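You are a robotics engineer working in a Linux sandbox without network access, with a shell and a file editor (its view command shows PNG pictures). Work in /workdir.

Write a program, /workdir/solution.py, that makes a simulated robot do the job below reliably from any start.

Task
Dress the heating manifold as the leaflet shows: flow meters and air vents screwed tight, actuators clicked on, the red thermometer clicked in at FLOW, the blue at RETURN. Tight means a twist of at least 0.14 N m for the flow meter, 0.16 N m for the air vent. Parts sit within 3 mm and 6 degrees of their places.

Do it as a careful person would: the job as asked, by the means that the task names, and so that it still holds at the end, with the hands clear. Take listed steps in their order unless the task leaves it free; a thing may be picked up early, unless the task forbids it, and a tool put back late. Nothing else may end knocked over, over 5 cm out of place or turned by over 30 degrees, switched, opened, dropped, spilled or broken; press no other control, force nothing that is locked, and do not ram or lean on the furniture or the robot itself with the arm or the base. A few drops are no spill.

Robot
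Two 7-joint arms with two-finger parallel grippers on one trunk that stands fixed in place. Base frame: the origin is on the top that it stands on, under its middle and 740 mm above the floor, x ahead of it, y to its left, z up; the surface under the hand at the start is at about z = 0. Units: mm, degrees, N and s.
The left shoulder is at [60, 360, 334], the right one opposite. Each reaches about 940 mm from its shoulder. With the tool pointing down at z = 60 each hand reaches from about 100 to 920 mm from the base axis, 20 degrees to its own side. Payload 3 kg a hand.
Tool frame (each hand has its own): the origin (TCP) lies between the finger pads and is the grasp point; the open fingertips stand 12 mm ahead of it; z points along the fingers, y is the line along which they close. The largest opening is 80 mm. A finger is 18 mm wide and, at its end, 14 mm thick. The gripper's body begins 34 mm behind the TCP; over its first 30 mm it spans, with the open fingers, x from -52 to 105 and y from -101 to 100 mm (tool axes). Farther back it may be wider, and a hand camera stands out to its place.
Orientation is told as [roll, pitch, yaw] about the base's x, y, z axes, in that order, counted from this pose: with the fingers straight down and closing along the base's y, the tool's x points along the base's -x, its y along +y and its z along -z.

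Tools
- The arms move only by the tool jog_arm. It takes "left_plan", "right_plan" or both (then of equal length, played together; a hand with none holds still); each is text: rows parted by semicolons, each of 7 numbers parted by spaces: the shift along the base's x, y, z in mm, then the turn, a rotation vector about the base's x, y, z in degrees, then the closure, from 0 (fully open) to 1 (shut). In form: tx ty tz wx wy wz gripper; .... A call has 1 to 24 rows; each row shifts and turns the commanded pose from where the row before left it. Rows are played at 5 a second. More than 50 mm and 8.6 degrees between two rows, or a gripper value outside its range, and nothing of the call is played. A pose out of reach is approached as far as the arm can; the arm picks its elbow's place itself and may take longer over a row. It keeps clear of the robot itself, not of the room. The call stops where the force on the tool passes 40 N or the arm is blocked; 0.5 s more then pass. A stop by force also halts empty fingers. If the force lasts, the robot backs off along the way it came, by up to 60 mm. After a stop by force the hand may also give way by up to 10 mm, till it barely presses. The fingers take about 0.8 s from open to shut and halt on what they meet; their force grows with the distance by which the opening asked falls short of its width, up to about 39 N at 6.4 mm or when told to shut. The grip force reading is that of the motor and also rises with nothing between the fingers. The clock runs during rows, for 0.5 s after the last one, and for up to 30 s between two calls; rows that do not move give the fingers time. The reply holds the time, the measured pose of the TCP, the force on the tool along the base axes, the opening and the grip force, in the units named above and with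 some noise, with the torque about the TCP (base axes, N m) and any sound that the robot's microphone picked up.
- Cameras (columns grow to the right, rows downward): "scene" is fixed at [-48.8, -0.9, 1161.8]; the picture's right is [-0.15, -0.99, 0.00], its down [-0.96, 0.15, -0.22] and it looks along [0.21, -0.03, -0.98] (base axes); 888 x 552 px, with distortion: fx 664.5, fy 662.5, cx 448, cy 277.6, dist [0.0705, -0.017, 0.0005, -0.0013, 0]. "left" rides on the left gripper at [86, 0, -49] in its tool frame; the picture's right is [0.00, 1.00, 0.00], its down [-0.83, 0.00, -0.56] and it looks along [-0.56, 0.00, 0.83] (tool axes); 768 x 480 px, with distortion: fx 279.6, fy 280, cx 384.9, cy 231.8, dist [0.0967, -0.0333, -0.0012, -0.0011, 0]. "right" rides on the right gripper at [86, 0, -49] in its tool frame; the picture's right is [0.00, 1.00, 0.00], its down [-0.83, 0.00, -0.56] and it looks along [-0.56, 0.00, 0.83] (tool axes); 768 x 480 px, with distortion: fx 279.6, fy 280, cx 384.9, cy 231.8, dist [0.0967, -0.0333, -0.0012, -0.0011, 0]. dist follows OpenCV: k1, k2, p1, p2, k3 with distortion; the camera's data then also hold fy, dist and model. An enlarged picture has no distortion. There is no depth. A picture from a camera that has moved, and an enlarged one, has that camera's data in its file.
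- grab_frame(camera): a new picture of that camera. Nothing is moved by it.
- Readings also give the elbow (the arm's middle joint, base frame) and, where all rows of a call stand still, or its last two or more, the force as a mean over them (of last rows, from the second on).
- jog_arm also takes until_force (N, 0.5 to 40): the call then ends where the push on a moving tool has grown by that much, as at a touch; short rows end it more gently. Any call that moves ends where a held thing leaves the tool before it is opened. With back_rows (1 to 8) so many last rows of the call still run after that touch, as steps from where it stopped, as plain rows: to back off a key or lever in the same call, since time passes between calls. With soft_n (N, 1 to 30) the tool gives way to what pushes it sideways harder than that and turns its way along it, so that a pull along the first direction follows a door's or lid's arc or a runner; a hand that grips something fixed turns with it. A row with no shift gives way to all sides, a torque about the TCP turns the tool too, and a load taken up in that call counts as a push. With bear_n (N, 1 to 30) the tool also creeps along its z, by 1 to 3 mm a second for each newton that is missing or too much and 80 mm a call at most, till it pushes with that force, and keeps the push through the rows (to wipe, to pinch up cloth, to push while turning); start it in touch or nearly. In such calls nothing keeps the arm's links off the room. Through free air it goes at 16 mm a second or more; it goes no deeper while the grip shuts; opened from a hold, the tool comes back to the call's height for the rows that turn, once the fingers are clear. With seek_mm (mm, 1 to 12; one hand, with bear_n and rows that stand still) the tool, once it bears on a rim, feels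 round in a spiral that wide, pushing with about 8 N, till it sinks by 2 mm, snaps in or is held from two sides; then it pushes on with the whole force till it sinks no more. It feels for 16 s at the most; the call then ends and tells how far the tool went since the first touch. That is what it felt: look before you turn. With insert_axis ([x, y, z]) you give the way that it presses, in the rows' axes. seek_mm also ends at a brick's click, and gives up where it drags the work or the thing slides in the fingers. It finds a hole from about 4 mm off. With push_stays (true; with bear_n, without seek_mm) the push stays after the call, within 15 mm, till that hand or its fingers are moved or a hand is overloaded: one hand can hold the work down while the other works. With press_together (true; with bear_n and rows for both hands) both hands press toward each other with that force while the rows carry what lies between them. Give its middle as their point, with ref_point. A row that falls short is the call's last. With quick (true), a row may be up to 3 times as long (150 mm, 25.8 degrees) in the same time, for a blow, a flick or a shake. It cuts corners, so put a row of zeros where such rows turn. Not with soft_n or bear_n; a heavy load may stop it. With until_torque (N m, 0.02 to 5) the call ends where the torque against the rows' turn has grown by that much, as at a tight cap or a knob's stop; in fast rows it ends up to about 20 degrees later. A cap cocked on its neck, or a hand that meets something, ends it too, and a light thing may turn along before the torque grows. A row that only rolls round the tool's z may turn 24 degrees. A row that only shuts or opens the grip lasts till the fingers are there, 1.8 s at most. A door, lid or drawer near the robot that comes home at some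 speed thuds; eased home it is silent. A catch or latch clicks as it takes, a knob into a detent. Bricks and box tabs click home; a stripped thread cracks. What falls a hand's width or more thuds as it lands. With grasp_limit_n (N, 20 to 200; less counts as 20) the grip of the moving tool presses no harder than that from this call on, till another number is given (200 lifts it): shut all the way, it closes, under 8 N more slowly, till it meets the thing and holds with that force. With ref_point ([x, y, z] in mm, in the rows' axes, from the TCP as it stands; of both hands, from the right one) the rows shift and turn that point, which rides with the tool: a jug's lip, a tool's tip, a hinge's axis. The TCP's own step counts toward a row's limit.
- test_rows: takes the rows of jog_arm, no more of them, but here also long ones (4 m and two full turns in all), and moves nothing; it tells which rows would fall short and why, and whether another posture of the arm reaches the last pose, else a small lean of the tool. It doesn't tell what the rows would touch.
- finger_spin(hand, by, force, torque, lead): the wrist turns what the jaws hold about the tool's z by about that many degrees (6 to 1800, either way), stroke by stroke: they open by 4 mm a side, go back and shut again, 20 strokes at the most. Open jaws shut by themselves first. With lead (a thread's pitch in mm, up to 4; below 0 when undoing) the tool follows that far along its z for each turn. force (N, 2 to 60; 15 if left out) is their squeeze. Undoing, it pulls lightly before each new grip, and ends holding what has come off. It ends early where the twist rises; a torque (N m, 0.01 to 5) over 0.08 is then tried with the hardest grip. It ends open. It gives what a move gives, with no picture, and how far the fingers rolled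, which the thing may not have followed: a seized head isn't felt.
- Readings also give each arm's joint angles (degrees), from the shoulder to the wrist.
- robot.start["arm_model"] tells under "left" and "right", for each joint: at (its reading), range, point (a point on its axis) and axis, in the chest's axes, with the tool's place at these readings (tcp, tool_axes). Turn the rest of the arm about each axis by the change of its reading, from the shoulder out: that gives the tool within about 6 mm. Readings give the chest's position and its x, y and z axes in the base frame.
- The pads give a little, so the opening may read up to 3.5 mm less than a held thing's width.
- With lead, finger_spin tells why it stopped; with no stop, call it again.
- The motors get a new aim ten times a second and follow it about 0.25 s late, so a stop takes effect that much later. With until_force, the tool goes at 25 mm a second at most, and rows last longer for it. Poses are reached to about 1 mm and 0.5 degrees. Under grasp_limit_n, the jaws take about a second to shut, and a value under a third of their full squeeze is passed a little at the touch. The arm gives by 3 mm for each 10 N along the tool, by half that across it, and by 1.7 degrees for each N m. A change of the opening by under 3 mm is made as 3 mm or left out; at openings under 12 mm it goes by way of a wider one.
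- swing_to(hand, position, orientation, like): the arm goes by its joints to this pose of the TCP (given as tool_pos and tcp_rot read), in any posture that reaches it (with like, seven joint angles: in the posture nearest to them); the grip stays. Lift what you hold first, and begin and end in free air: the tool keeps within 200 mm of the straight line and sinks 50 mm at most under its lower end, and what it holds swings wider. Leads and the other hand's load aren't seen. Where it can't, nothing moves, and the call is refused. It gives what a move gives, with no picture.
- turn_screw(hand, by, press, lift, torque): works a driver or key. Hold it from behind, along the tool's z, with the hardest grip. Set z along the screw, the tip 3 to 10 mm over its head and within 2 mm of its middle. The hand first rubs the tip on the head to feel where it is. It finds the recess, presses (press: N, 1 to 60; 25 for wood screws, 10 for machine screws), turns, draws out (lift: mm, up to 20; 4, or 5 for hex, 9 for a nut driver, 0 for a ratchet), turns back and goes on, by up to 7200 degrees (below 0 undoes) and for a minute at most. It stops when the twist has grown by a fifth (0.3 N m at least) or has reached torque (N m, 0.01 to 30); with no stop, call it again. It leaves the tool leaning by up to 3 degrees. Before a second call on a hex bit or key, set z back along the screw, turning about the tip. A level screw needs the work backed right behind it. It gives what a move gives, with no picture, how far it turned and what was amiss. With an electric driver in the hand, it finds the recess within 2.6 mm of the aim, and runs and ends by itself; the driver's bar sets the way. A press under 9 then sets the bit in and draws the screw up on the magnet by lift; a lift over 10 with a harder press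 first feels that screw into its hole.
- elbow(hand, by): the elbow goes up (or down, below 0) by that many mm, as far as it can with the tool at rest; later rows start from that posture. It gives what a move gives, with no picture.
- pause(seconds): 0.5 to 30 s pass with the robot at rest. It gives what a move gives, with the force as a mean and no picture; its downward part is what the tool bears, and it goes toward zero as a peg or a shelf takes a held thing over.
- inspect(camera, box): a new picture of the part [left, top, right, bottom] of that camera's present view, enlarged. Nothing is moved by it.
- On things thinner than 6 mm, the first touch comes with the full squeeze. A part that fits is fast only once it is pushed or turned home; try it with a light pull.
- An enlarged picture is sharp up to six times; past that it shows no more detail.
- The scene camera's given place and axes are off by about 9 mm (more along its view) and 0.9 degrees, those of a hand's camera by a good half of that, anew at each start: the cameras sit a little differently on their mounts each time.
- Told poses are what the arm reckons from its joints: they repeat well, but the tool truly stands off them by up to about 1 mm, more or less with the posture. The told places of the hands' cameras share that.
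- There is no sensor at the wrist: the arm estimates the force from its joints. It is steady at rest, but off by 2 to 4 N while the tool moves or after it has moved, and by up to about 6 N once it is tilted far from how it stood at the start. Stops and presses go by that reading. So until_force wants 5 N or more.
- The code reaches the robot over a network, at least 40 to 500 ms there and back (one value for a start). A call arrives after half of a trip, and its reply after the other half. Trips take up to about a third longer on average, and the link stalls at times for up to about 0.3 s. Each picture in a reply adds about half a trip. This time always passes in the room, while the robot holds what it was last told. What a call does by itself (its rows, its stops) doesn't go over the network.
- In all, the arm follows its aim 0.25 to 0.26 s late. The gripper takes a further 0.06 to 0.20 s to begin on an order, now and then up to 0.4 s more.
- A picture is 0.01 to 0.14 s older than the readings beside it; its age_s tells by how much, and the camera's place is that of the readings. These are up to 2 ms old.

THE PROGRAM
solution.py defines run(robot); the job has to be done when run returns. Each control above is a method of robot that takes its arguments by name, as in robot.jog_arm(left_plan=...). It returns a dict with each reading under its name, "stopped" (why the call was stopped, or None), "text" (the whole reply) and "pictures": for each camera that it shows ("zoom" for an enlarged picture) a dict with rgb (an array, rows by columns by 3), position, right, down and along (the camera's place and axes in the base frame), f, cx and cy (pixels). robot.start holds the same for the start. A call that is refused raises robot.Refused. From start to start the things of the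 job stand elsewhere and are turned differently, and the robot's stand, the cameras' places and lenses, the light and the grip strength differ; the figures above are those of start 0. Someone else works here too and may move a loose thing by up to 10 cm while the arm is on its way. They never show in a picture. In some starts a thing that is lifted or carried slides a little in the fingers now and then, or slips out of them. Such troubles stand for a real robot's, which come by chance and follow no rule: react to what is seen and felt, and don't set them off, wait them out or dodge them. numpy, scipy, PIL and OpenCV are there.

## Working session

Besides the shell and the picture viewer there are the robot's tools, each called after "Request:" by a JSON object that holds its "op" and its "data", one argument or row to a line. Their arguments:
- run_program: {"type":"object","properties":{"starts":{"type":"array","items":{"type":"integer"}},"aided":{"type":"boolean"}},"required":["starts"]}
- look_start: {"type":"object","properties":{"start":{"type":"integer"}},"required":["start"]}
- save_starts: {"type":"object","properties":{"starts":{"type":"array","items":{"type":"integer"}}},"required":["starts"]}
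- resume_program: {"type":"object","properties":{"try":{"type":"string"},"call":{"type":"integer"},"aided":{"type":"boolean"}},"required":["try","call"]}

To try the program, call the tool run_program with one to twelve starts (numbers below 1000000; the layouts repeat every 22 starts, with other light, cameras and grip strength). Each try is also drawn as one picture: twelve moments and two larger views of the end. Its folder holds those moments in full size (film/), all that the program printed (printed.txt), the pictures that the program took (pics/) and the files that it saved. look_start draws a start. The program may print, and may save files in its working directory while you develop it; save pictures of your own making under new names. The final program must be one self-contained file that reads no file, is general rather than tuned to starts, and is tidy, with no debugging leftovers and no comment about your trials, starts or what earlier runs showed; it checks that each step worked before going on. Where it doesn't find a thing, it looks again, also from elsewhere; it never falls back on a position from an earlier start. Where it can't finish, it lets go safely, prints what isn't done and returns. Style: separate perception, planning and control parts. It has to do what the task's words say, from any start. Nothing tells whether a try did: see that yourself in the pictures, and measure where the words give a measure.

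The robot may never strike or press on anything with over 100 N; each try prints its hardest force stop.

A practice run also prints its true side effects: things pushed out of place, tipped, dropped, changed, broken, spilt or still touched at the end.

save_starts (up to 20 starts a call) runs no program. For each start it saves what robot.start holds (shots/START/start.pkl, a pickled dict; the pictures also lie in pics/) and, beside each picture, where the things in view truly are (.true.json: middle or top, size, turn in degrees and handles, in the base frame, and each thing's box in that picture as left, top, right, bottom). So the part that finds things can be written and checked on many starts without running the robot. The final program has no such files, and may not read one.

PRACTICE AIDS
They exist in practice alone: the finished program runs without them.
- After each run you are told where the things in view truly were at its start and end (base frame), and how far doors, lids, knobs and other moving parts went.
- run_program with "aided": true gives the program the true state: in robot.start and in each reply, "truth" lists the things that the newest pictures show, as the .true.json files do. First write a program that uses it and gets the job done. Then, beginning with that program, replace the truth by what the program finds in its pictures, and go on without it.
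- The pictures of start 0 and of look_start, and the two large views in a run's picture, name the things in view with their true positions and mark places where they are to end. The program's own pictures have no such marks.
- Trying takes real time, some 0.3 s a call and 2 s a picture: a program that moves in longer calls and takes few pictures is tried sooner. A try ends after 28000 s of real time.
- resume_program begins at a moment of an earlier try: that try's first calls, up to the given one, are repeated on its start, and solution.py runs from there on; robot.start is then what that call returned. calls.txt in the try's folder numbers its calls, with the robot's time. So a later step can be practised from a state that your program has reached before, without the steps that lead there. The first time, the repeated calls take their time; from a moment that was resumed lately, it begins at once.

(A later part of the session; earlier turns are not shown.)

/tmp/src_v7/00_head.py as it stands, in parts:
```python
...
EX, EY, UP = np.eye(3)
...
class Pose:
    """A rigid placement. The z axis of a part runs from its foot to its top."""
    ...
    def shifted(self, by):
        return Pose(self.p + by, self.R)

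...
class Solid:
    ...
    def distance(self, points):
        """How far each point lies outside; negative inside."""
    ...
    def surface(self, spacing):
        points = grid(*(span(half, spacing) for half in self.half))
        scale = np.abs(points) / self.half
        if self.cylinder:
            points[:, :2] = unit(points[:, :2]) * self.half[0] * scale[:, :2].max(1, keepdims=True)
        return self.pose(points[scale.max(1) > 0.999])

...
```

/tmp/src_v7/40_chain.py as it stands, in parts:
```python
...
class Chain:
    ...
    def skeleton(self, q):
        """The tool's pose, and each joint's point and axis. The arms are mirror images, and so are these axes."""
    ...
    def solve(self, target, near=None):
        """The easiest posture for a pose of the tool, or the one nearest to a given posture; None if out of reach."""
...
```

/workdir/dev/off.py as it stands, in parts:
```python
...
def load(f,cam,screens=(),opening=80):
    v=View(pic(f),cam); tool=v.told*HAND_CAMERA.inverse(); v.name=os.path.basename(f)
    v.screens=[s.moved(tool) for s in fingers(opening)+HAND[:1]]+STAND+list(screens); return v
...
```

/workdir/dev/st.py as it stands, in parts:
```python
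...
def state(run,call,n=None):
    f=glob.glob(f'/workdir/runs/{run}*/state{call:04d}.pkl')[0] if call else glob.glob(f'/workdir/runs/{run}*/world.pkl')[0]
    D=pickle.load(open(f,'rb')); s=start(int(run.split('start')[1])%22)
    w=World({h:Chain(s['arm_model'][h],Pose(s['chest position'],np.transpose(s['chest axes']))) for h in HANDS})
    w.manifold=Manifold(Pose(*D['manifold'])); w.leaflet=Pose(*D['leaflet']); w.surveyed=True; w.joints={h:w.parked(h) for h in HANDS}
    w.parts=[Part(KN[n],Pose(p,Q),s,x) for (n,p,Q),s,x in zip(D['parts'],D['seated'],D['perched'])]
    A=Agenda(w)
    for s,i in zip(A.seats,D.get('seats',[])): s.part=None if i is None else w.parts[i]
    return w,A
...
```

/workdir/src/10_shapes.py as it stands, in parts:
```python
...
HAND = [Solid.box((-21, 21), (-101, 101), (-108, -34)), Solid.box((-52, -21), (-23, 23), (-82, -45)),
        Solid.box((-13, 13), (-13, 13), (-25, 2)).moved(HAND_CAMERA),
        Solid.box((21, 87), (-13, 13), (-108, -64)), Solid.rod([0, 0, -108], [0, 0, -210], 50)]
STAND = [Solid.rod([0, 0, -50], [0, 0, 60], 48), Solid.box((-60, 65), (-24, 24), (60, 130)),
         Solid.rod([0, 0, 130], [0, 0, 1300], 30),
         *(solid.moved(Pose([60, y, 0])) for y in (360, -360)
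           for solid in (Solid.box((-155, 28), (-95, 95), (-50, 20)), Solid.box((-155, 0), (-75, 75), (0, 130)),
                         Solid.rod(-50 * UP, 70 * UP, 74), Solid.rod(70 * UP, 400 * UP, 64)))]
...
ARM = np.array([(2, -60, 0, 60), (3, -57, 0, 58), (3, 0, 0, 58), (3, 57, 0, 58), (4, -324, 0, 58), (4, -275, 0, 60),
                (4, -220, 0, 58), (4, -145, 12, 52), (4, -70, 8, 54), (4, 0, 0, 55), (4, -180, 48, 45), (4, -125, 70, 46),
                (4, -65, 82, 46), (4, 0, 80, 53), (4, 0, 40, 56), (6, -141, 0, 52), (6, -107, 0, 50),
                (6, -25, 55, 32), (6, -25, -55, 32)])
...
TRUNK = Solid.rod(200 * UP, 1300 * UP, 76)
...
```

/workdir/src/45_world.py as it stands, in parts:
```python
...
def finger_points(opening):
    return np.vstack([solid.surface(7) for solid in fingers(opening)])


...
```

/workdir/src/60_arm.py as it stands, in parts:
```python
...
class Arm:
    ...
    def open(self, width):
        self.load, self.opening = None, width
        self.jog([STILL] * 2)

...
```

Request:
{"op": "run_program", "data": {
  "starts": [11,4,13,1,5]
}}

```text
start 11: the program ran to its end; ended at 529 s after 571 calls; force stops 0; side effects: none; picture: runs/054_start11/film.png
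truly, at the start (base frame, mm): locking collar middle [181.0, -11.0, 8.0], turned 3.0 degrees; adapter ring middle [145.0, -176.0, 6.0], turned 153.0 degrees; locking collar middle [121.0, 207.0, 8.0], turned 51.0 degrees; adapter ring middle [216.0, -161.0, 6.0], turned -106.0 degrees; locking collar middle [177.0, 63.0, 8.0], turned -129.0 degrees; adapter ring middle [108.0, -252.0, 6.0], turned -60.0 degrees; locking collar middle [161.0, 296.0, 8.0], turned -64.0 degrees; adapter ring middle [394.0, -272.0, 6.0], turned -7.0 degrees; flow meter middle [329.0, 342.0, 11.0], turned -25.0 degrees; valve actuator middle [345.0, -192.0, 21.0], turned 117.0 degrees; flow meter middle [496.0, 337.0, 11.0], turned -146.0 degrees; valve actuator middle [359.0, -341.0, 21.0], turned 47.0 degrees; flow meter middle [451.0, 275.0, 11.0], turned -8.0 degrees; valve actuator middle [424.0, -199.0, 27.0], turned -122.0 degrees; flow meter middle [391.0, 361.0, 28.0], turned -122.0 degrees; valve actuator middle [518.0, -226.0, 21.0], turned 13.0 degrees
truly, at the end (base frame, mm): locking collar middle [181.0, -11.0, 8.0], turned 3.0 degrees; adapter ring middle [145.0, -176.0, 6.0], turned 153.0 degrees; locking collar middle [121.0, 207.0, 8.0], turned 51.0 degrees; adapter ring middle [216.0, -161.0, 6.0], turned -106.0 degrees; locking collar middle [177.0, 63.0, 8.0], turned -129.0 degrees; adapter ring middle [108.0, -252.0, 6.0], turned -60.0 degrees; locking collar middle [161.0, 296.0, 8.0], turned -64.0 degrees; adapter ring middle [394.0, -272.0, 6.0], turned -7.0 degrees; flow meter middle [329.0, 342.0, 11.0], turned -25.0 degrees; valve actuator middle [345.0, -192.0, 21.0], turned 117.0 degrees; flow meter middle [496.0, 337.0, 11.0], turned -146.0 degrees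; valve actuator middle [359.0, -341.0, 21.0], turned 47.0 degrees; flow meter middle [451.0, 275.0, 11.0], turned -8.0 degrees; valve actuator middle [424.0, -199.0, 27.0], turned -122.0 degrees; flow meter middle [391.0, 361.0, 28.0], turned -122.0 degrees; valve actuator middle [518.0, -226.0, 21.0], turned 13.0 degrees
, 270, 300, 330]
right [202.  313.9  34.8] 3.9 every row is in reach [0, 30, 60, 240, 270, 300, 330]
right [199.  319.4  34.8] 3.8 every row is in reach [0, 30, 60, 270, 300, 330]
right [168.3 250.3  34.8] 3.4 every row is in reach [0, 30, 60, 270, 300, 330]
right [161.9 249.7  34.8] 3.4 every row is in reach [0, 30, 60, 240, 270, 300, 330]
right [155.6 250.   34.8] 3.3 every row is in reach [0, 30, 240, 270, 300, 330]
right [149.4 251.1  34.8] 3.3 right hand would fall short: row 6, 7, 8 (row 6: the arm would meet the robot's body; short by 3.0 m []
right [168.7 253.1  41. ] 3.2 right hand would fall short: row 7, 8 (row 7: the arm would meet the robot's body; short by 8.0 mm a []
right [162.8 252.4  41. ] 3.4 right hand would fall short: row 7, 8 (row 7: the arm would meet the robot's body; short by 8.0 mm a []
adapter ring [ 106.9 -251.8    5.5] 17
left [ 152.5 -240.9   24.2] 4.0 left hand would fall short: row 4, 5, 6, 7, 8 (row 4: the arm would meet the robot's body; short by  []
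left [  73.9 -218.7   24.4] 3.5 every row is in reach [0, 30, 60, 90, 120, 150]
left [ 152.  -245.8   29.8] the left arm does not get to its place
left [  69.6 -223.6   24.4] 3.9 every row is in reach [0, 30, 60, 90, 120, 150]
left [ 152.7 -240.3   22.8] the left arm does not get to its place
left [  69.8 -238.8   41.6] 3.5 left hand would fall short: row 2, 3, 4, 5, 6, 7, 8 (row 2: the arm would meet the robot's body; sho []
left [  68.3 -244.1   41.6] 3.8 left hand would fall short: row 2, 3, 4, 5, 6, 7, 8 (row 2: the arm would meet the robot's body; sho []
left [  87.8 -208.6   22.8] 3.8 every row is in reach [0, 30, 60, 90, 120, 150, 330]
left [ 140.1 -273.1   41.6] 4.4 left hand would fall short: row 2, 3, 4, 5, 6, 7, 8 (row 2: the arm would meet the robot's body; sho []
left [  89.6 -209.8   29.8] the left arm does not get to its place
left [  84.  -212.6   29.8] the left arm does not get to its place
left [  91.5 -211.9   36. ] the left arm does not get to its place
left [ 142.7 -268.3   41.6] 4.1 left hand would fall short: row 2, 3, 4, 5, 6, 7, 8 (row 2: the arm would meet the robot's body; sho []
left [ 153.1 -244.5   24.4] 3.8 every row is in reach [0, 30, 60, 90, 120, 150]
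left [ 150.8 -252.    33.6] 4.1 every row is in reach [0, 30, 60, 90, 120, 150]
left [ 150.4 -245.9   33.6] 4.1 every row is in reach [0, 30, 60, 90, 120, 150]
left [ 144.6 -263.1   41.6] 4.2 left hand would fall short: row 2, 3, 4, 5, 6, 7, 8 (row 2: the arm would meet the robot's body; sho []

start 4: the program ran to its end; ended at 228 s after 225 calls; force stops 0; side effects: none; picture: runs/054_start4/film.png
truly, at the start (base frame, mm): locking collar middle [161.0, 6.0, 8.0], turned 3.0 degrees; adapter ring middle [231.0, -421.0, 6.0], turned -19.0 degrees; locking collar middle [336.0, 186.0, 8.0], turned 21.0 degrees; adapter ring middle [463.0, -316.0, 6.0], turned -49.0 degrees; locking collar middle [307.0, 307.0, 8.0], turned -20.0 degrees; adapter ring middle [567.0, -500.0, 6.0], turned -11.0 degrees; locking collar middle [165.0, -123.0, 8.0], turned -40.0 degrees; adapter ring middle [181.0, -341.0, 6.0], turned -76.0 degrees; flow meter middle [361.0, 110.0, 28.0], turned -102.0 degrees; valve actuator middle [325.0, -392.0, 21.0], turned 142.0 degrees; flow meter middle [135.0, 120.0, 11.0], turned -8.0 degrees; valve actuator middle [290.0, -547.0, 21.0], turned 30.0 degrees; flow meter middle [498.0, 76.0, 28.0], turned -121.0 degrees; valve actuator middle [418.0, -389.0, 21.0], turned -150.0 degrees; flow meter middle [262.0, 145.0, 11.0], turned -121.0 degrees; valve actuator middle [431.0, -516.0, 21.0], turned -72.0 degrees
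truly, at the end (base frame, mm): locking collar middle [161.0, 6.0, 8.0], turned 3.0 degrees; adapter ring middle [231.0, -421.0, 6.0], turned -19.0 degrees; locking collar middle [336.0, 186.0, 8.0], turned 21.0 degrees; adapter ring middle [463.0, -316.0, 6.0], turned -49.0 degrees; locking collar middle [307.0, 307.0, 8.0], turned -20.0 degrees; adapter ring middle [567.0, -500.0, 6.0], turned -11.0 degrees; locking collar middle [165.0, -123.0, 8.0], turned -40.0 degrees; adapter ring middle [181.0, -341.0, 6.0], turned -76.0 degrees; flow meter middle [361.0, 110.0, 28.0], turned -102.0 degrees; valve actuator middle [325.0, -392.0, 21.0], turned 142.0 degrees; flow meter middle [135.0, 120.0, 11.0], turned -8.0 degrees; valve actuator middle [290.0, -547.0, 21.0], turned 30.0 degrees; flow meter middle [498.0, 76.0, 28.0], turned -121.0 degrees; valve actuator middle [418.0, -389.0, 21.0], turned -150.0 degrees; flow meter middle [262.0, 145.0, 11.0], turned -121.0 degrees; valve actuator middle [431.0, -516.0, 21.0], turned -72.0 degrees
adapter ring [ 179.7 -340.8    5.5] 9
left [ 196.5 -376.4   41.6] 3.7 every row is in reach [0, 30, 60, 90, 270, 300, 330]
left [ 194.9 -296.6   24.4] 2.8 every row is in reach [0, 30, 60, 90, 330]
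left [ 198.8 -380.3   33.6] 3.6 every row is in reach [0, 30, 60, 90, 270, 300, 330]
left [ 198.8 -301.3   33.6] 3.3 every row is in reach [30, 60, 90]
left [ 193.1 -299.    33.6] 3.0 every row is in reach [0, 30, 60, 90]
left [ 194.9 -385.    24.4] 3.5 every row is in reach [0, 30, 60, 90, 270, 300, 330]
left [ 200.9 -382.5   24.4] 3.1 every row is in reach [0, 30, 60, 90, 270, 300, 330]
left [ 214.2 -372.5   24.2] 3.6 every row is in reach [0, 30, 60, 90, 300, 330]
right [ 193.7 -296.9   26.9] 4.8 every row is in reach [0, 30, 60, 90, 300, 330]

start 13: the program ran to its end; ended at 66 s after 50 calls; force stops 0; side effects: none; picture: runs/054_start13/film.png
truly, at the start (base frame, mm): locking collar middle [519.0, 155.0, 8.0], turned 54.0 degrees; adapter ring middle [190.0, -126.0, 6.0], turned -121.0 degrees; locking collar middle [166.0, 118.0, 8.0], turned 14.0 degrees; adapter ring middle [350.0, -395.0, 6.0], turned -12.0 degrees; locking collar middle [139.0, 29.0, 8.0], turned -14.0 degrees; adapter ring middle [183.0, -284.0, 6.0], turned -168.0 degrees; locking collar middle [326.0, 248.0, 8.0], turned -135.0 degrees; adapter ring middle [236.0, -554.0, 6.0], turned -62.0 degrees; flow meter middle [442.0, 90.0, 28.0], turned -94.0 degrees; valve actuator middle [290.0, -395.0, 27.0], turned -88.0 degrees; flow meter middle [290.0, 137.0, 11.0], turned 134.0 degrees; valve actuator middle [348.0, -497.0, 21.0], turned -158.0 degrees; flow meter middle [379.0, 132.0, 11.0], turned -95.0 degrees; valve actuator middle [582.0, -438.0, 21.0], turned 128.0 degrees; flow meter middle [446.0, 230.0, 11.0], turned -53.0 degrees; valve actuator middle [452.0, -493.0, 21.0], turned -74.0 degrees
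truly, at the end (base frame, mm): locking collar middle [519.0, 155.0, 8.0], turned 54.0 degrees; adapter ring middle [190.0, -126.0, 6.0], turned -121.0 degrees; locking collar middle [166.0, 118.0, 8.0], turned 14.0 degrees; adapter ring middle [350.0, -395.0, 6.0], turned -12.0 degrees; locking collar middle [139.0, 29.0, 8.0], turned -14.0 degrees; adapter ring middle [183.0, -284.0, 6.0], turned -168.0 degrees; locking collar middle [326.0, 248.0, 8.0], turned -135.0 degrees; adapter ring middle [236.0, -554.0, 6.0], turned -62.0 degrees; flow meter middle [442.0, 90.0, 28.0], turned -94.0 degrees; valve actuator middle [290.0, -395.0, 27.0], turned -88.0 degrees; flow meter middle [290.0, 137.0, 11.0], turned 134.0 degrees; valve actuator middle [348.0, -497.0, 21.0], turned -158.0 degrees; flow meter middle [379.0, 132.0, 11.0], turned -95.0 degrees; valve actuator middle [582.0, -438.0, 21.0], turned 128.0 degrees; flow meter middle [446.0, 230.0, 11.0], turned -53.0 degrees; valve actuator middle [452.0, -493.0, 21.0], turned -74.0 degrees

start 1: the program ran to its end; ended at 158 s after 174 calls; force stops 0; side effects: none; picture: runs/054_start1/film.png
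truly, at the start (base frame, mm): locking collar middle [25.0, 125.0, 8.0], turned -104.0 degrees; adapter ring middle [82.0, -138.0, 6.0], turned 173.0 degrees; locking collar middle [465.0, 212.0, 8.0], turned 6.0 degrees; adapter ring middle [122.0, -250.0, 6.0], turned -98.0 degrees; locking collar middle [139.0, -134.0, 8.0], turned 20.0 degrees; locking collar middle [338.0, 180.0, 8.0], turned 162.0 degrees; adapter ring middle [379.0, -490.0, 6.0], turned -24.0 degrees; flow meter middle [294.0, 88.0, 28.0], turned -110.0 degrees; valve actuator middle [216.0, -391.0, 27.0], turned -85.0 degrees; flow meter middle [257.0, 192.0, 11.0], turned 107.0 degrees; valve actuator middle [292.0, -433.0, 27.0], turned -96.0 degrees; flow meter middle [227.0, 86.0, 11.0], turned 178.0 degrees; valve actuator middle [381.0, -388.0, 21.0], turned -18.0 degrees; flow meter middle [354.0, 107.0, 11.0], turned 92.0 degrees; valve actuator middle [503.0, -399.0, 21.0], turned 28.0 degrees; air vent middle [404.0, -194.0, 27.0], turned -75.0 degrees
truly, at the end (base frame, mm): locking collar middle [25.0, 125.0, 8.0], turned -104.0 degrees; adapter ring middle [82.0, -138.0, 6.0], turned 173.0 degrees; locking collar middle [465.0, 212.0, 8.0], turned 6.0 degrees; adapter ring middle [122.0, -250.0, 6.0], turned -98.0 degrees; locking collar middle [139.0, -134.0, 8.0], turned 20.0 degrees; adapter ring middle [108.0, -496.0, 6.0], turned -86.0 degrees; locking collar middle [338.0, 180.0, 8.0], turned 162.0 degrees; adapter ring middle [379.0, -490.0, 6.0], turned -24.0 degrees; flow meter middle [294.0, 88.0, 28.0], turned -110.0 degrees; valve actuator middle [216.0, -391.0, 27.0], turned -85.0 degrees; flow meter middle [257.0, 192.0, 11.0], turned 107.0 degrees; valve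 actuator middle [292.0, -433.0, 27.0], turned -96.0 degrees; flow meter middle [227.0, 86.0, 11.0], turned 178.0 degrees; valve actuator middle [381.0, -388.0, 21.0], turned -18.0 degrees; flow meter middle [354.0, 107.0, 11.0], turned 92.0 degrees; valve actuator middle [503.0, -399.0, 21.0], turned 28.0 degrees
adapter ring [ 121.8 -250.1    5.5] 7
left [  80.4 -235.2   33.6] 3.4 every row is in reach [0, 30, 60, 90, 120, 150]
left [  83.2 -242.4   41.6] 3.9 every row is in reach [0, 30, 60, 90, 120, 150]
left [  78.8 -241.1   33.6] 3.8 left hand would fall short: row 2, 3, 4, 5, 6, 7, 8 (row 2: the arm would meet the robot's body; sho []
left [ 160.7 -256.    41.6] 4.1 every row is in reach [0, 30, 60, 90, 120, 150, 330]
right [  80.1 -240.6   36. ] 3.9 every row is in reach [0, 30, 60, 90, 120, 150]
right [  93.2 -213.9   26.9] 4.9 every row is in reach [0, 30, 60, 90, 120, 150]
right [  98.5 -210.3   26.9] 4.5 every row is in reach [0, 30, 60, 90, 120, 330]

start 5: the program ran to its end; ended at 161 s after 161 calls; force stops 0; side effects: none; picture: runs/054_start5/film.png
truly, at the start (base frame, mm): locking collar middle [77.0, 241.0, 8.0], turned 19.0 degrees; adapter ring middle [190.0, -63.0, 6.0], turned 35.0 degrees; locking collar middle [214.0, 336.0, 8.0], turned -160.0 degrees; adapter ring middle [213.0, -248.0, 6.0], turned 145.0 degrees; locking collar middle [561.0, 159.0, 8.0], turned -147.0 degrees; adapter ring middle [454.0, -496.0, 6.0], turned 129.0 degrees; locking collar middle [174.0, 107.0, 8.0], turned 153.0 degrees; flow meter middle [365.0, 119.0, 11.0], turned -28.0 degrees; valve actuator middle [236.0, -361.0, 21.0], turned 171.0 degrees; flow meter middle [363.0, 265.0, 11.0], turned 68.0 degrees; valve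 actuator middle [328.0, -356.0, 21.0], turned -165.0 degrees; flow meter middle [336.0, 192.0, 28.0], turned -56.0 degrees; valve actuator middle [411.0, -312.0, 27.0], turned -90.0 degrees; flow meter middle [547.0, 230.0, 11.0], turned 148.0 degrees; valve actuator middle [333.0, -519.0, 21.0], turned 109.0 degrees; air vent middle [487.0, -130.0, 27.0], turned -85.0 degrees
truly, at the end (base frame, mm): locking collar middle [77.0, 241.0, 8.0], turned 19.0 degrees; adapter ring middle [190.0, -63.0, 6.0], turned 35.0 degrees; locking collar middle [214.0, 336.0, 8.0], turned -160.0 degrees; adapter ring middle [213.0, -248.0, 6.0], turned 145.0 degrees; locking collar middle [561.0, 159.0, 8.0], turned -147.0 degrees; locking collar middle [174.0, 107.0, 8.0], turned 153.0 degrees; adapter ring middle [124.0, -491.0, 6.0], turned 126.0 degrees; flow meter middle [365.0, 119.0, 11.0], turned -28.0 degrees; valve actuator middle [236.0, -361.0, 21.0], turned 171.0 degrees; flow meter middle [363.0, 265.0, 11.0], turned 68.0 degrees; valve actuator middle [328.0, -356.0, 21.0], turned -165.0 degrees; flow meter middle [336.0, 192.0, 28.0], turned -56.0 degrees; valve actuator middle [411.0, -312.0, 27.0], turned -90.0 degrees; flow meter middle [547.0, 230.0, 11.0], turned 148.0 degrees; valve actuator middle [333.0, -519.0, 21.0], turned 109.0 degrees; air vent middle [487.0, -130.0, 27.0], turned -85.0 degrees
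locking collar [ 75.8 241.7   8. ] 7
right [122.7 236.6  27.8] 5.2 every row is in reach [0, 210, 240, 270, 300, 330]
right [ 40.1 216.   38.6] 3.7 every row is in reach [0, 210, 240, 270, 300, 330]
right [111.5 258.1  46.6] 4.3 right hand would fall short: row 3, 4, 5, 6, 7, 8 (row 3: the arm would meet the robot's body; short []
right [122.6 240.8  29.4] 4.0 every row is in reach [0, 210, 240, 270, 300, 330]
right [122.  234.3  29.4] 3.8 every row is in reach [0, 210, 240, 270, 300, 330]
right [120.5 228.   29.4] 4.1 every row is in reach [0, 180, 210, 240, 270, 300, 330]
right [ 40.6 210.7  29.2] 4.5 right hand would fall short: row 7, 8 (row 7: the arm would meet the robot's body; short by 8.0 mm a []
```

```bash
cd /workdir && export OMP_NUM_THREADS=1 OPENBLAS_NUM_THREADS=1; cat > /tmp/a.py <<'E'
exec(open('/workdir/dev/st.py').read())
def gaps(w,side,T,q0):
    ch=w.chains[side]; q=ch.solve(T,q0) if q0 is not None else ch.solve(T)
    if q is None: return 'noIK'
    tool,points,axes=ch.skeleton(q)
    joint, axes, radii = ARM[:, 0], np.vstack([axes, tool.R[:, 1]]), ARM[:, 3]
    balls = points[joint] + ARM[:, 1:2] * axes[joint] + ARM[:, 2:3] * axes[joint + 1]
    d=np.array([s.distance(balls)-radii for s in STAND]); i,j=np.unravel_index(d.argmin(),d.shape)
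    def rad(P):
        r=np.hypot(P[:,0]-60,np.abs(P[:,1])-360); k=r.argmin(); return f'{r[k]:.0f}@{P[k,2]:.0f}'
    return f'q {q.round()} arm {d.min():.0f}/{i}/{j} '+' '.join(n+rad(T(s.surface(4))) for n,s in zip(('body','side','cam'),HAND))+' fin'+rad(T(finger_points(80)))+f" trunk {(TRUNK.distance(points[3] + np.outer([0, 1 / 6, 1 / 3], points[4] - points[3]))-[78,78,70]).min():.0f}"
np.set_printoptions(precision=0)
for n in (11,4,1,5):
    w,A=state(f'054_start{n}',0) if n!=1 else state('054_start1',0)
    print('layout',n)
    for r in pickle.load(open(f'/workdir/runs/054_start{n}/hooks.pkl','rb')):
        T=Pose(r['p'],r['R'])
        if 'trouble' in r: print('HOVER',r['side'][0],T.p,'at',r['at'],gaps(w,r['side'],T.shifted(65*UP),None)); continue
        m=re.search(r'fall short: row (\d+)',r['down'])
        z=0 if not m else 65-67/8*int(m[1])
        print('ok   ' if not m else f'NO{z:3.0f}',r['side'][0],T.p,gaps(w,r['side'],T.shifted(z*UP),r['q']))
E
sed -i "s#glob.glob(f'/workdir/runs/{run}\*/world.pkl')\[0\]#sorted(glob.glob(f'/workdir/runs/{run}*/world.pkl'))[0]#" dev/st.py; python /tmp/a.py
```

```text
layout 11
ok    r [205. 310.  29.] q [  47.   55.   24.  106.  -52.   -7. -184.] arm 83/6/18 body103@57 side169@51 cam101@142 fin106@18 trunk 103
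NO 40 r [172. 333.  47.] q [  71.   42.    7.  101.   70.   32. -159.] arm 33/2/3 body117@131 side99@156 cam208@91 fin107@64 trunk 2
ok    r [182. 328.  47.] q [  36.   60.   44.  109.    2.   -4. -107.] arm 82/6/13 body124@75 side105@106 cam215@44 fin108@24 trunk 100
NO 48 r [144. 254.  39.] q [ 61.  39.  15. 102.  30.  54. -97.] arm 50/6/13 body121@110 side102@143 cam218@90 fin108@65 trunk 36
ok    r [145. 259.  47.] q [ 65.  49.   9.  92.  35.  65. -95.] arm 50/2/3 body124@64 side104@95 cam217@44 fin108@17 trunk 34
ok    r [141. 261.  47.] q [ 65.  46.  10.  96.  40.  59. -92.] arm 51/2/3 body124@73 side105@104 cam216@44 fin108@22 trunk 32
NO 40 r [136. 264.  47.] q [ 65.  40.  10. 102.  45.  55. -88.] arm 56/2/3 body122@122 side103@151 cam213@84 fin108@64 trunk 28
NO 40 r [132. 268.  47.] q [ 65.  38.  11. 106.  51.  49. -86.] arm 56/6/13 body119@131 side99@156 cam209@90 fin107@64 trunk 25
NO 48 r [190. 328.  39.] q [ 41.  49.  38. 110.  -1.   5. -83.] arm 83/6/13 body122@111 side102@143 cam217@90 fin108@65 trunk 83
NO  6 r [202. 306.  41.] q [ 66.  44.  12. 103. 153.  21. -17.] arm 44/2/3 body108@46 side170@49 cam98@149 fin104@28 trunk 17
NO  6 r [200. 312.  41.] q [ 65.  45.  13. 102. 137.  22.  -7.] arm 47/2/3 body117@46 side172@49 cam97@137 fin104@28 trunk 19
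ok    r [204. 308.  35.] q [ 65.  47.  14.  99. 137.  16.   2.] arm 45/2/3 body109@49 side172@42 cam106@138 fin105@21 trunk 18
ok    r [202. 314.  35.] q [ 64.  47.  15. 100. 120.  19.  12.] arm 48/2/3 body118@49 side173@42 cam102@128 fin105@21 trunk 21
ok    r [199. 319.  35.] q [ 66.  47.  12. 100. 106.  25.  21.] arm 42/2/3 body125@52 side174@42 cam99@128 fin105@21 trunk 18
ok    r [168. 250.  35.] q [67. 58.  3. 77. 35. 84. 52.] arm 47/2/3 body107@49 side172@42 cam107@147 fin105@21 trunk 38
ok    r [162. 250.  35.] q [68. 54.  1. 84. 42. 78. 53.] arm 43/2/3 body116@49 side173@42 cam103@128 fin105@21 trunk 34
ok    r [156. 250.  35.] q [67. 51.  3. 91. 47. 71. 55.] arm 49/2/3 body124@51 side173@42 cam99@128 fin105@21 trunk 40
NO 15 r [149. 251.  35.] q [66. 46.  4. 97. 52. 65. 57.] arm 50/2/3 body130@71 side173@57 cam96@143 fin105@36 trunk 37
NO  6 r [169. 253.  41.] q [67. 63.  3. 67. 33. 95. 59.] arm 49/2/3 body106@46 side170@49 cam98@158 fin104@28 trunk 40
NO  6 r [163. 252.  41.] q [68. 58.  0. 76. 40. 88. 60.] arm 46/2/3 body115@46 side172@49 cam97@137 fin104@28 trunk 37
NO 32 l [ 152. -241.   24.] q [  92.   39.  -14.  106. -153.   -2.  -24.] arm -2/2/4 body103@84 side168@78 cam98@168 fin104@45 trunk -55
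ok    l [  74. -219.   24.] q [ 40.  48.  42. 127.   1.   4. -63.] arm 33/2/13 body113@54 side106@86 cam217@33 fin105@12 trunk 64
HOVER l [ 152. -246.   30.] at [ 156. -245.   96.] q [  45.   35.   34.  121. -152.   26.  -57.] arm 38/2/15 body118@110 side171@102 cam100@188 fin103@81 trunk 53
ok    l [  70. -224.   24.] q [ 43.  48.  40. 128.  -3.  -2. -51.] arm 16/2/13 body117@57 side103@86 cam217@33 fin106@12 trunk 54
HOVER l [ 153. -240.   23.] at [ 157. -240.   89.] q [  51.   33.   28.  120. -150.   22.  -45.] arm 39/2/15 body110@116 side172@100 cam113@184 fin103@81 trunk 41
NO 48 l [  70. -239.   42.] q [ 25.  53.  56. 130.  -3.   2. -31.] arm 37/2/13 body121@123 side102@152 cam212@87 fin106@67 trunk 107
NO 48 l [  68. -244.   42.] q [ 29.  51.  54. 131.   0.  -6. -26.] arm 22/2/13 body118@131 side98@159 cam208@90 fin105@67 trunk 89
ok    l [  88. -209.   23.] q [ 64.  40.  14. 117.  69.  42.  42.] arm 56/2/3 body105@51 side171@35 cam117@119 fin103@16 trunk 20
NO 48 l [ 140. -273.   42.] q [  33.   50.   44.  110. -136.   10.   53.] arm 92/10/17 body119@129 side100@158 cam210@87 fin105@67 trunk 115
HOVER l [  90. -210.   30.] at [  92. -209.   96.] q [ 72.  31.   3. 117.  65.  57.  56.] arm 53/2/3 body104@109 side169@102 cam106@213 fin103@81 trunk 10
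HOVER l [  84. -213.   30.] at [  87. -212.   97.] q [ 72.  29.   5. 121.  73.  51.  56.] arm 57/2/3 body113@109 side171@102 cam102@188 fin103@81 trunk 4
HOVER l [  92. -212.   36.] at [  95. -210.  103.] q [ 72.  34.   2. 113.  62.  66.  62.] arm 49/2/3 body103@100 side168@103 cam96@214 fin102@81 trunk 16
NO 48 l [ 143. -268.   42.] q [  38.   44.   40.  112. -137.   14.   67.] arm 83/2/15 body122@120 side103@151 cam213@87 fin106@67 trunk 90
ok    l [ 153. -244.   24.] q [  59.   42.   16.  111. -114.   10.   94.] arm 66/8/18 body104@52 side111@86 cam217@33 fin105@12 trunk 45
ok    l [ 151. -252.   34.] q [  62.   41.   16.  111. -122.   14.   91.] arm 62/2/3 body114@50 side102@89 cam217@37 fin105@12 trunk 31
ok    l [ 150. -246.   34.] q [  64.   39.   15.  114. -115.   18.   93.] arm 56/2/3 body107@45 side104@89 cam216@37 fin105@12 trunk 19
NO 48 l [ 145. -263.   42.] q [  56.   36.   23.  113. -139.   13.   86.] arm 67/2/15 body122@111 side103@142 cam215@87 fin106@60 trunk 37
layout 4
ok    l [ 196. -376.   42.] q [  66.   54.   15.   88.   64.   23. -152.] arm 26/10/13 body123@52 side104@90 cam219@39 fin109@12 trunk 18
ok    l [ 195. -297.   24.] q [  65.   61.   12.   70.   11.   73. -127.] arm 30/10/13 body111@53 side112@86 cam220@33 fin108@12 trunk 38
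ok    l [ 199. -380.   34.] q [  65.   56.   14.   85.   43.   28. -127.] arm 14/10/13 body121@53 side104@89 cam220@37 fin109@12 trunk 23
ok    l [ 199. -301.   34.] q [  62.   76.   27.   43.  -10.   96. -119.] arm 23/10/13 body106@42 side108@89 cam218@37 fin108@12 trunk 33
ok    l [ 193. -299.   34.] q [  64.   69.   17.   54.    4.   88. -116.] arm 26/10/13 body114@46 side106@89 cam220@37 fin108@12 trunk 35
ok    l [ 195. -385.   24.] q [  64.   62.   16.   73.   24.   43. -113.] arm 18/10/13 body122@57 side105@86 cam219@33 fin109@12 trunk 36
ok    l [ 201. -382.   24.] q [  63.   60.   16.   78.   27.   37. -108.] arm 18/10/13 body119@55 side108@86 cam221@33 fin108@12 trunk 35
ok    l [ 214. -372.   24.] q [65. 56. 14. 87. 47. 24. 72.] arm 23/10/13 body104@52 side171@46 cam102@137 fin107@13 trunk 25
ok    r [ 194. -297.   27.] q [ -10.   27.    3.  159. -148.  -16.  -27.] arm 62/10/17 body105@54 side103@84 cam217@51 fin109@12 trunk 327
layout 1
ok    l [  80. -235.   34.] q [ 38.  51.  44. 128.   1.  -5. -37.] arm 28/2/13 body125@71 side105@97 cam217@37 fin114@16 trunk 70
ok    l [  83. -242.   42.] q [ 30.  58.  51. 128.   4.  -8. -34.] arm 33/1/9 body121@91 side104@111 cam212@49 fin110@56 trunk 96
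NO 48 l [  79. -241.   34.] q [ 39.  43.  44. 131.  -4.  -7. -21.] arm 9/2/13 body120@125 side100@151 cam212@90 fin113@65 trunk 57
ok    l [ 161. -256.   42.] q [  64.   39.   15.  112. -140.   17.   97.] arm 57/2/3 body125@47 side109@90 cam224@39 fin113@12 trunk 21
ok    r [  80. -241.   36.] q [ 58.  17.  12. 165.   3.  53. -22.] arm 39/2/13 body135@75 side170@46 cam97@134 fin112@22 trunk 82
ok    r [  93. -214.   27.] q [  46.   27.    1.  158. -149.  -17.  -27.] arm 69/10/17 body113@55 side105@84 cam222@51 fin114@12 trunk 137
ok    r [  98. -210.   27.] q [  39.   27.    4.  158. -148.  -16.  -24.] arm 65/10/17 body106@53 side109@84 cam221@51 fin114@12 trunk 160
layout 5
ok    r [123. 237.  28.] q [  23.   62.   54.  121. -155.   36.  -77.] arm 21/1/15 body130@60 side173@40 cam98@124 fin105@21 trunk 138
ok    r [ 40. 216.  39.] q [ 36.  51.  48. 129.  -2.   4. -47.] arm 19/2/13 body111@51 side104@94 cam218@42 fin106@17 trunk 71
NO 40 r [112. 258.  47.] q [  42.   41.   39.  115. -139.   16.   73.] arm 53/2/15 body116@133 side97@156 cam206@92 fin106@100 trunk 66
ok    r [123. 241.  29.] q [  60.   42.   17.  112. -119.    7.   94.] arm 66/2/3 body120@63 side103@91 cam217@38 fin108@17 trunk 35
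ok    r [122. 234.  29.] q [  62.   40.   17.  115. -115.   11.   99.] arm 62/2/15 body117@61 side106@91 cam219@38 fin107@17 trunk 26
ok    r [121. 228.  29.] q [  61.   39.   18.  117. -111.   17.  102.] arm 52/2/15 body112@59 side109@91 cam219@38 fin106@17 trunk 19
NO  6 r [ 41. 211.  29.] q [ 40.  49.  49. 131.  27.  -5.  98.] arm 11/2/9 body107@64 side169@57 cam96@148 fin105@25 trunk 42
```

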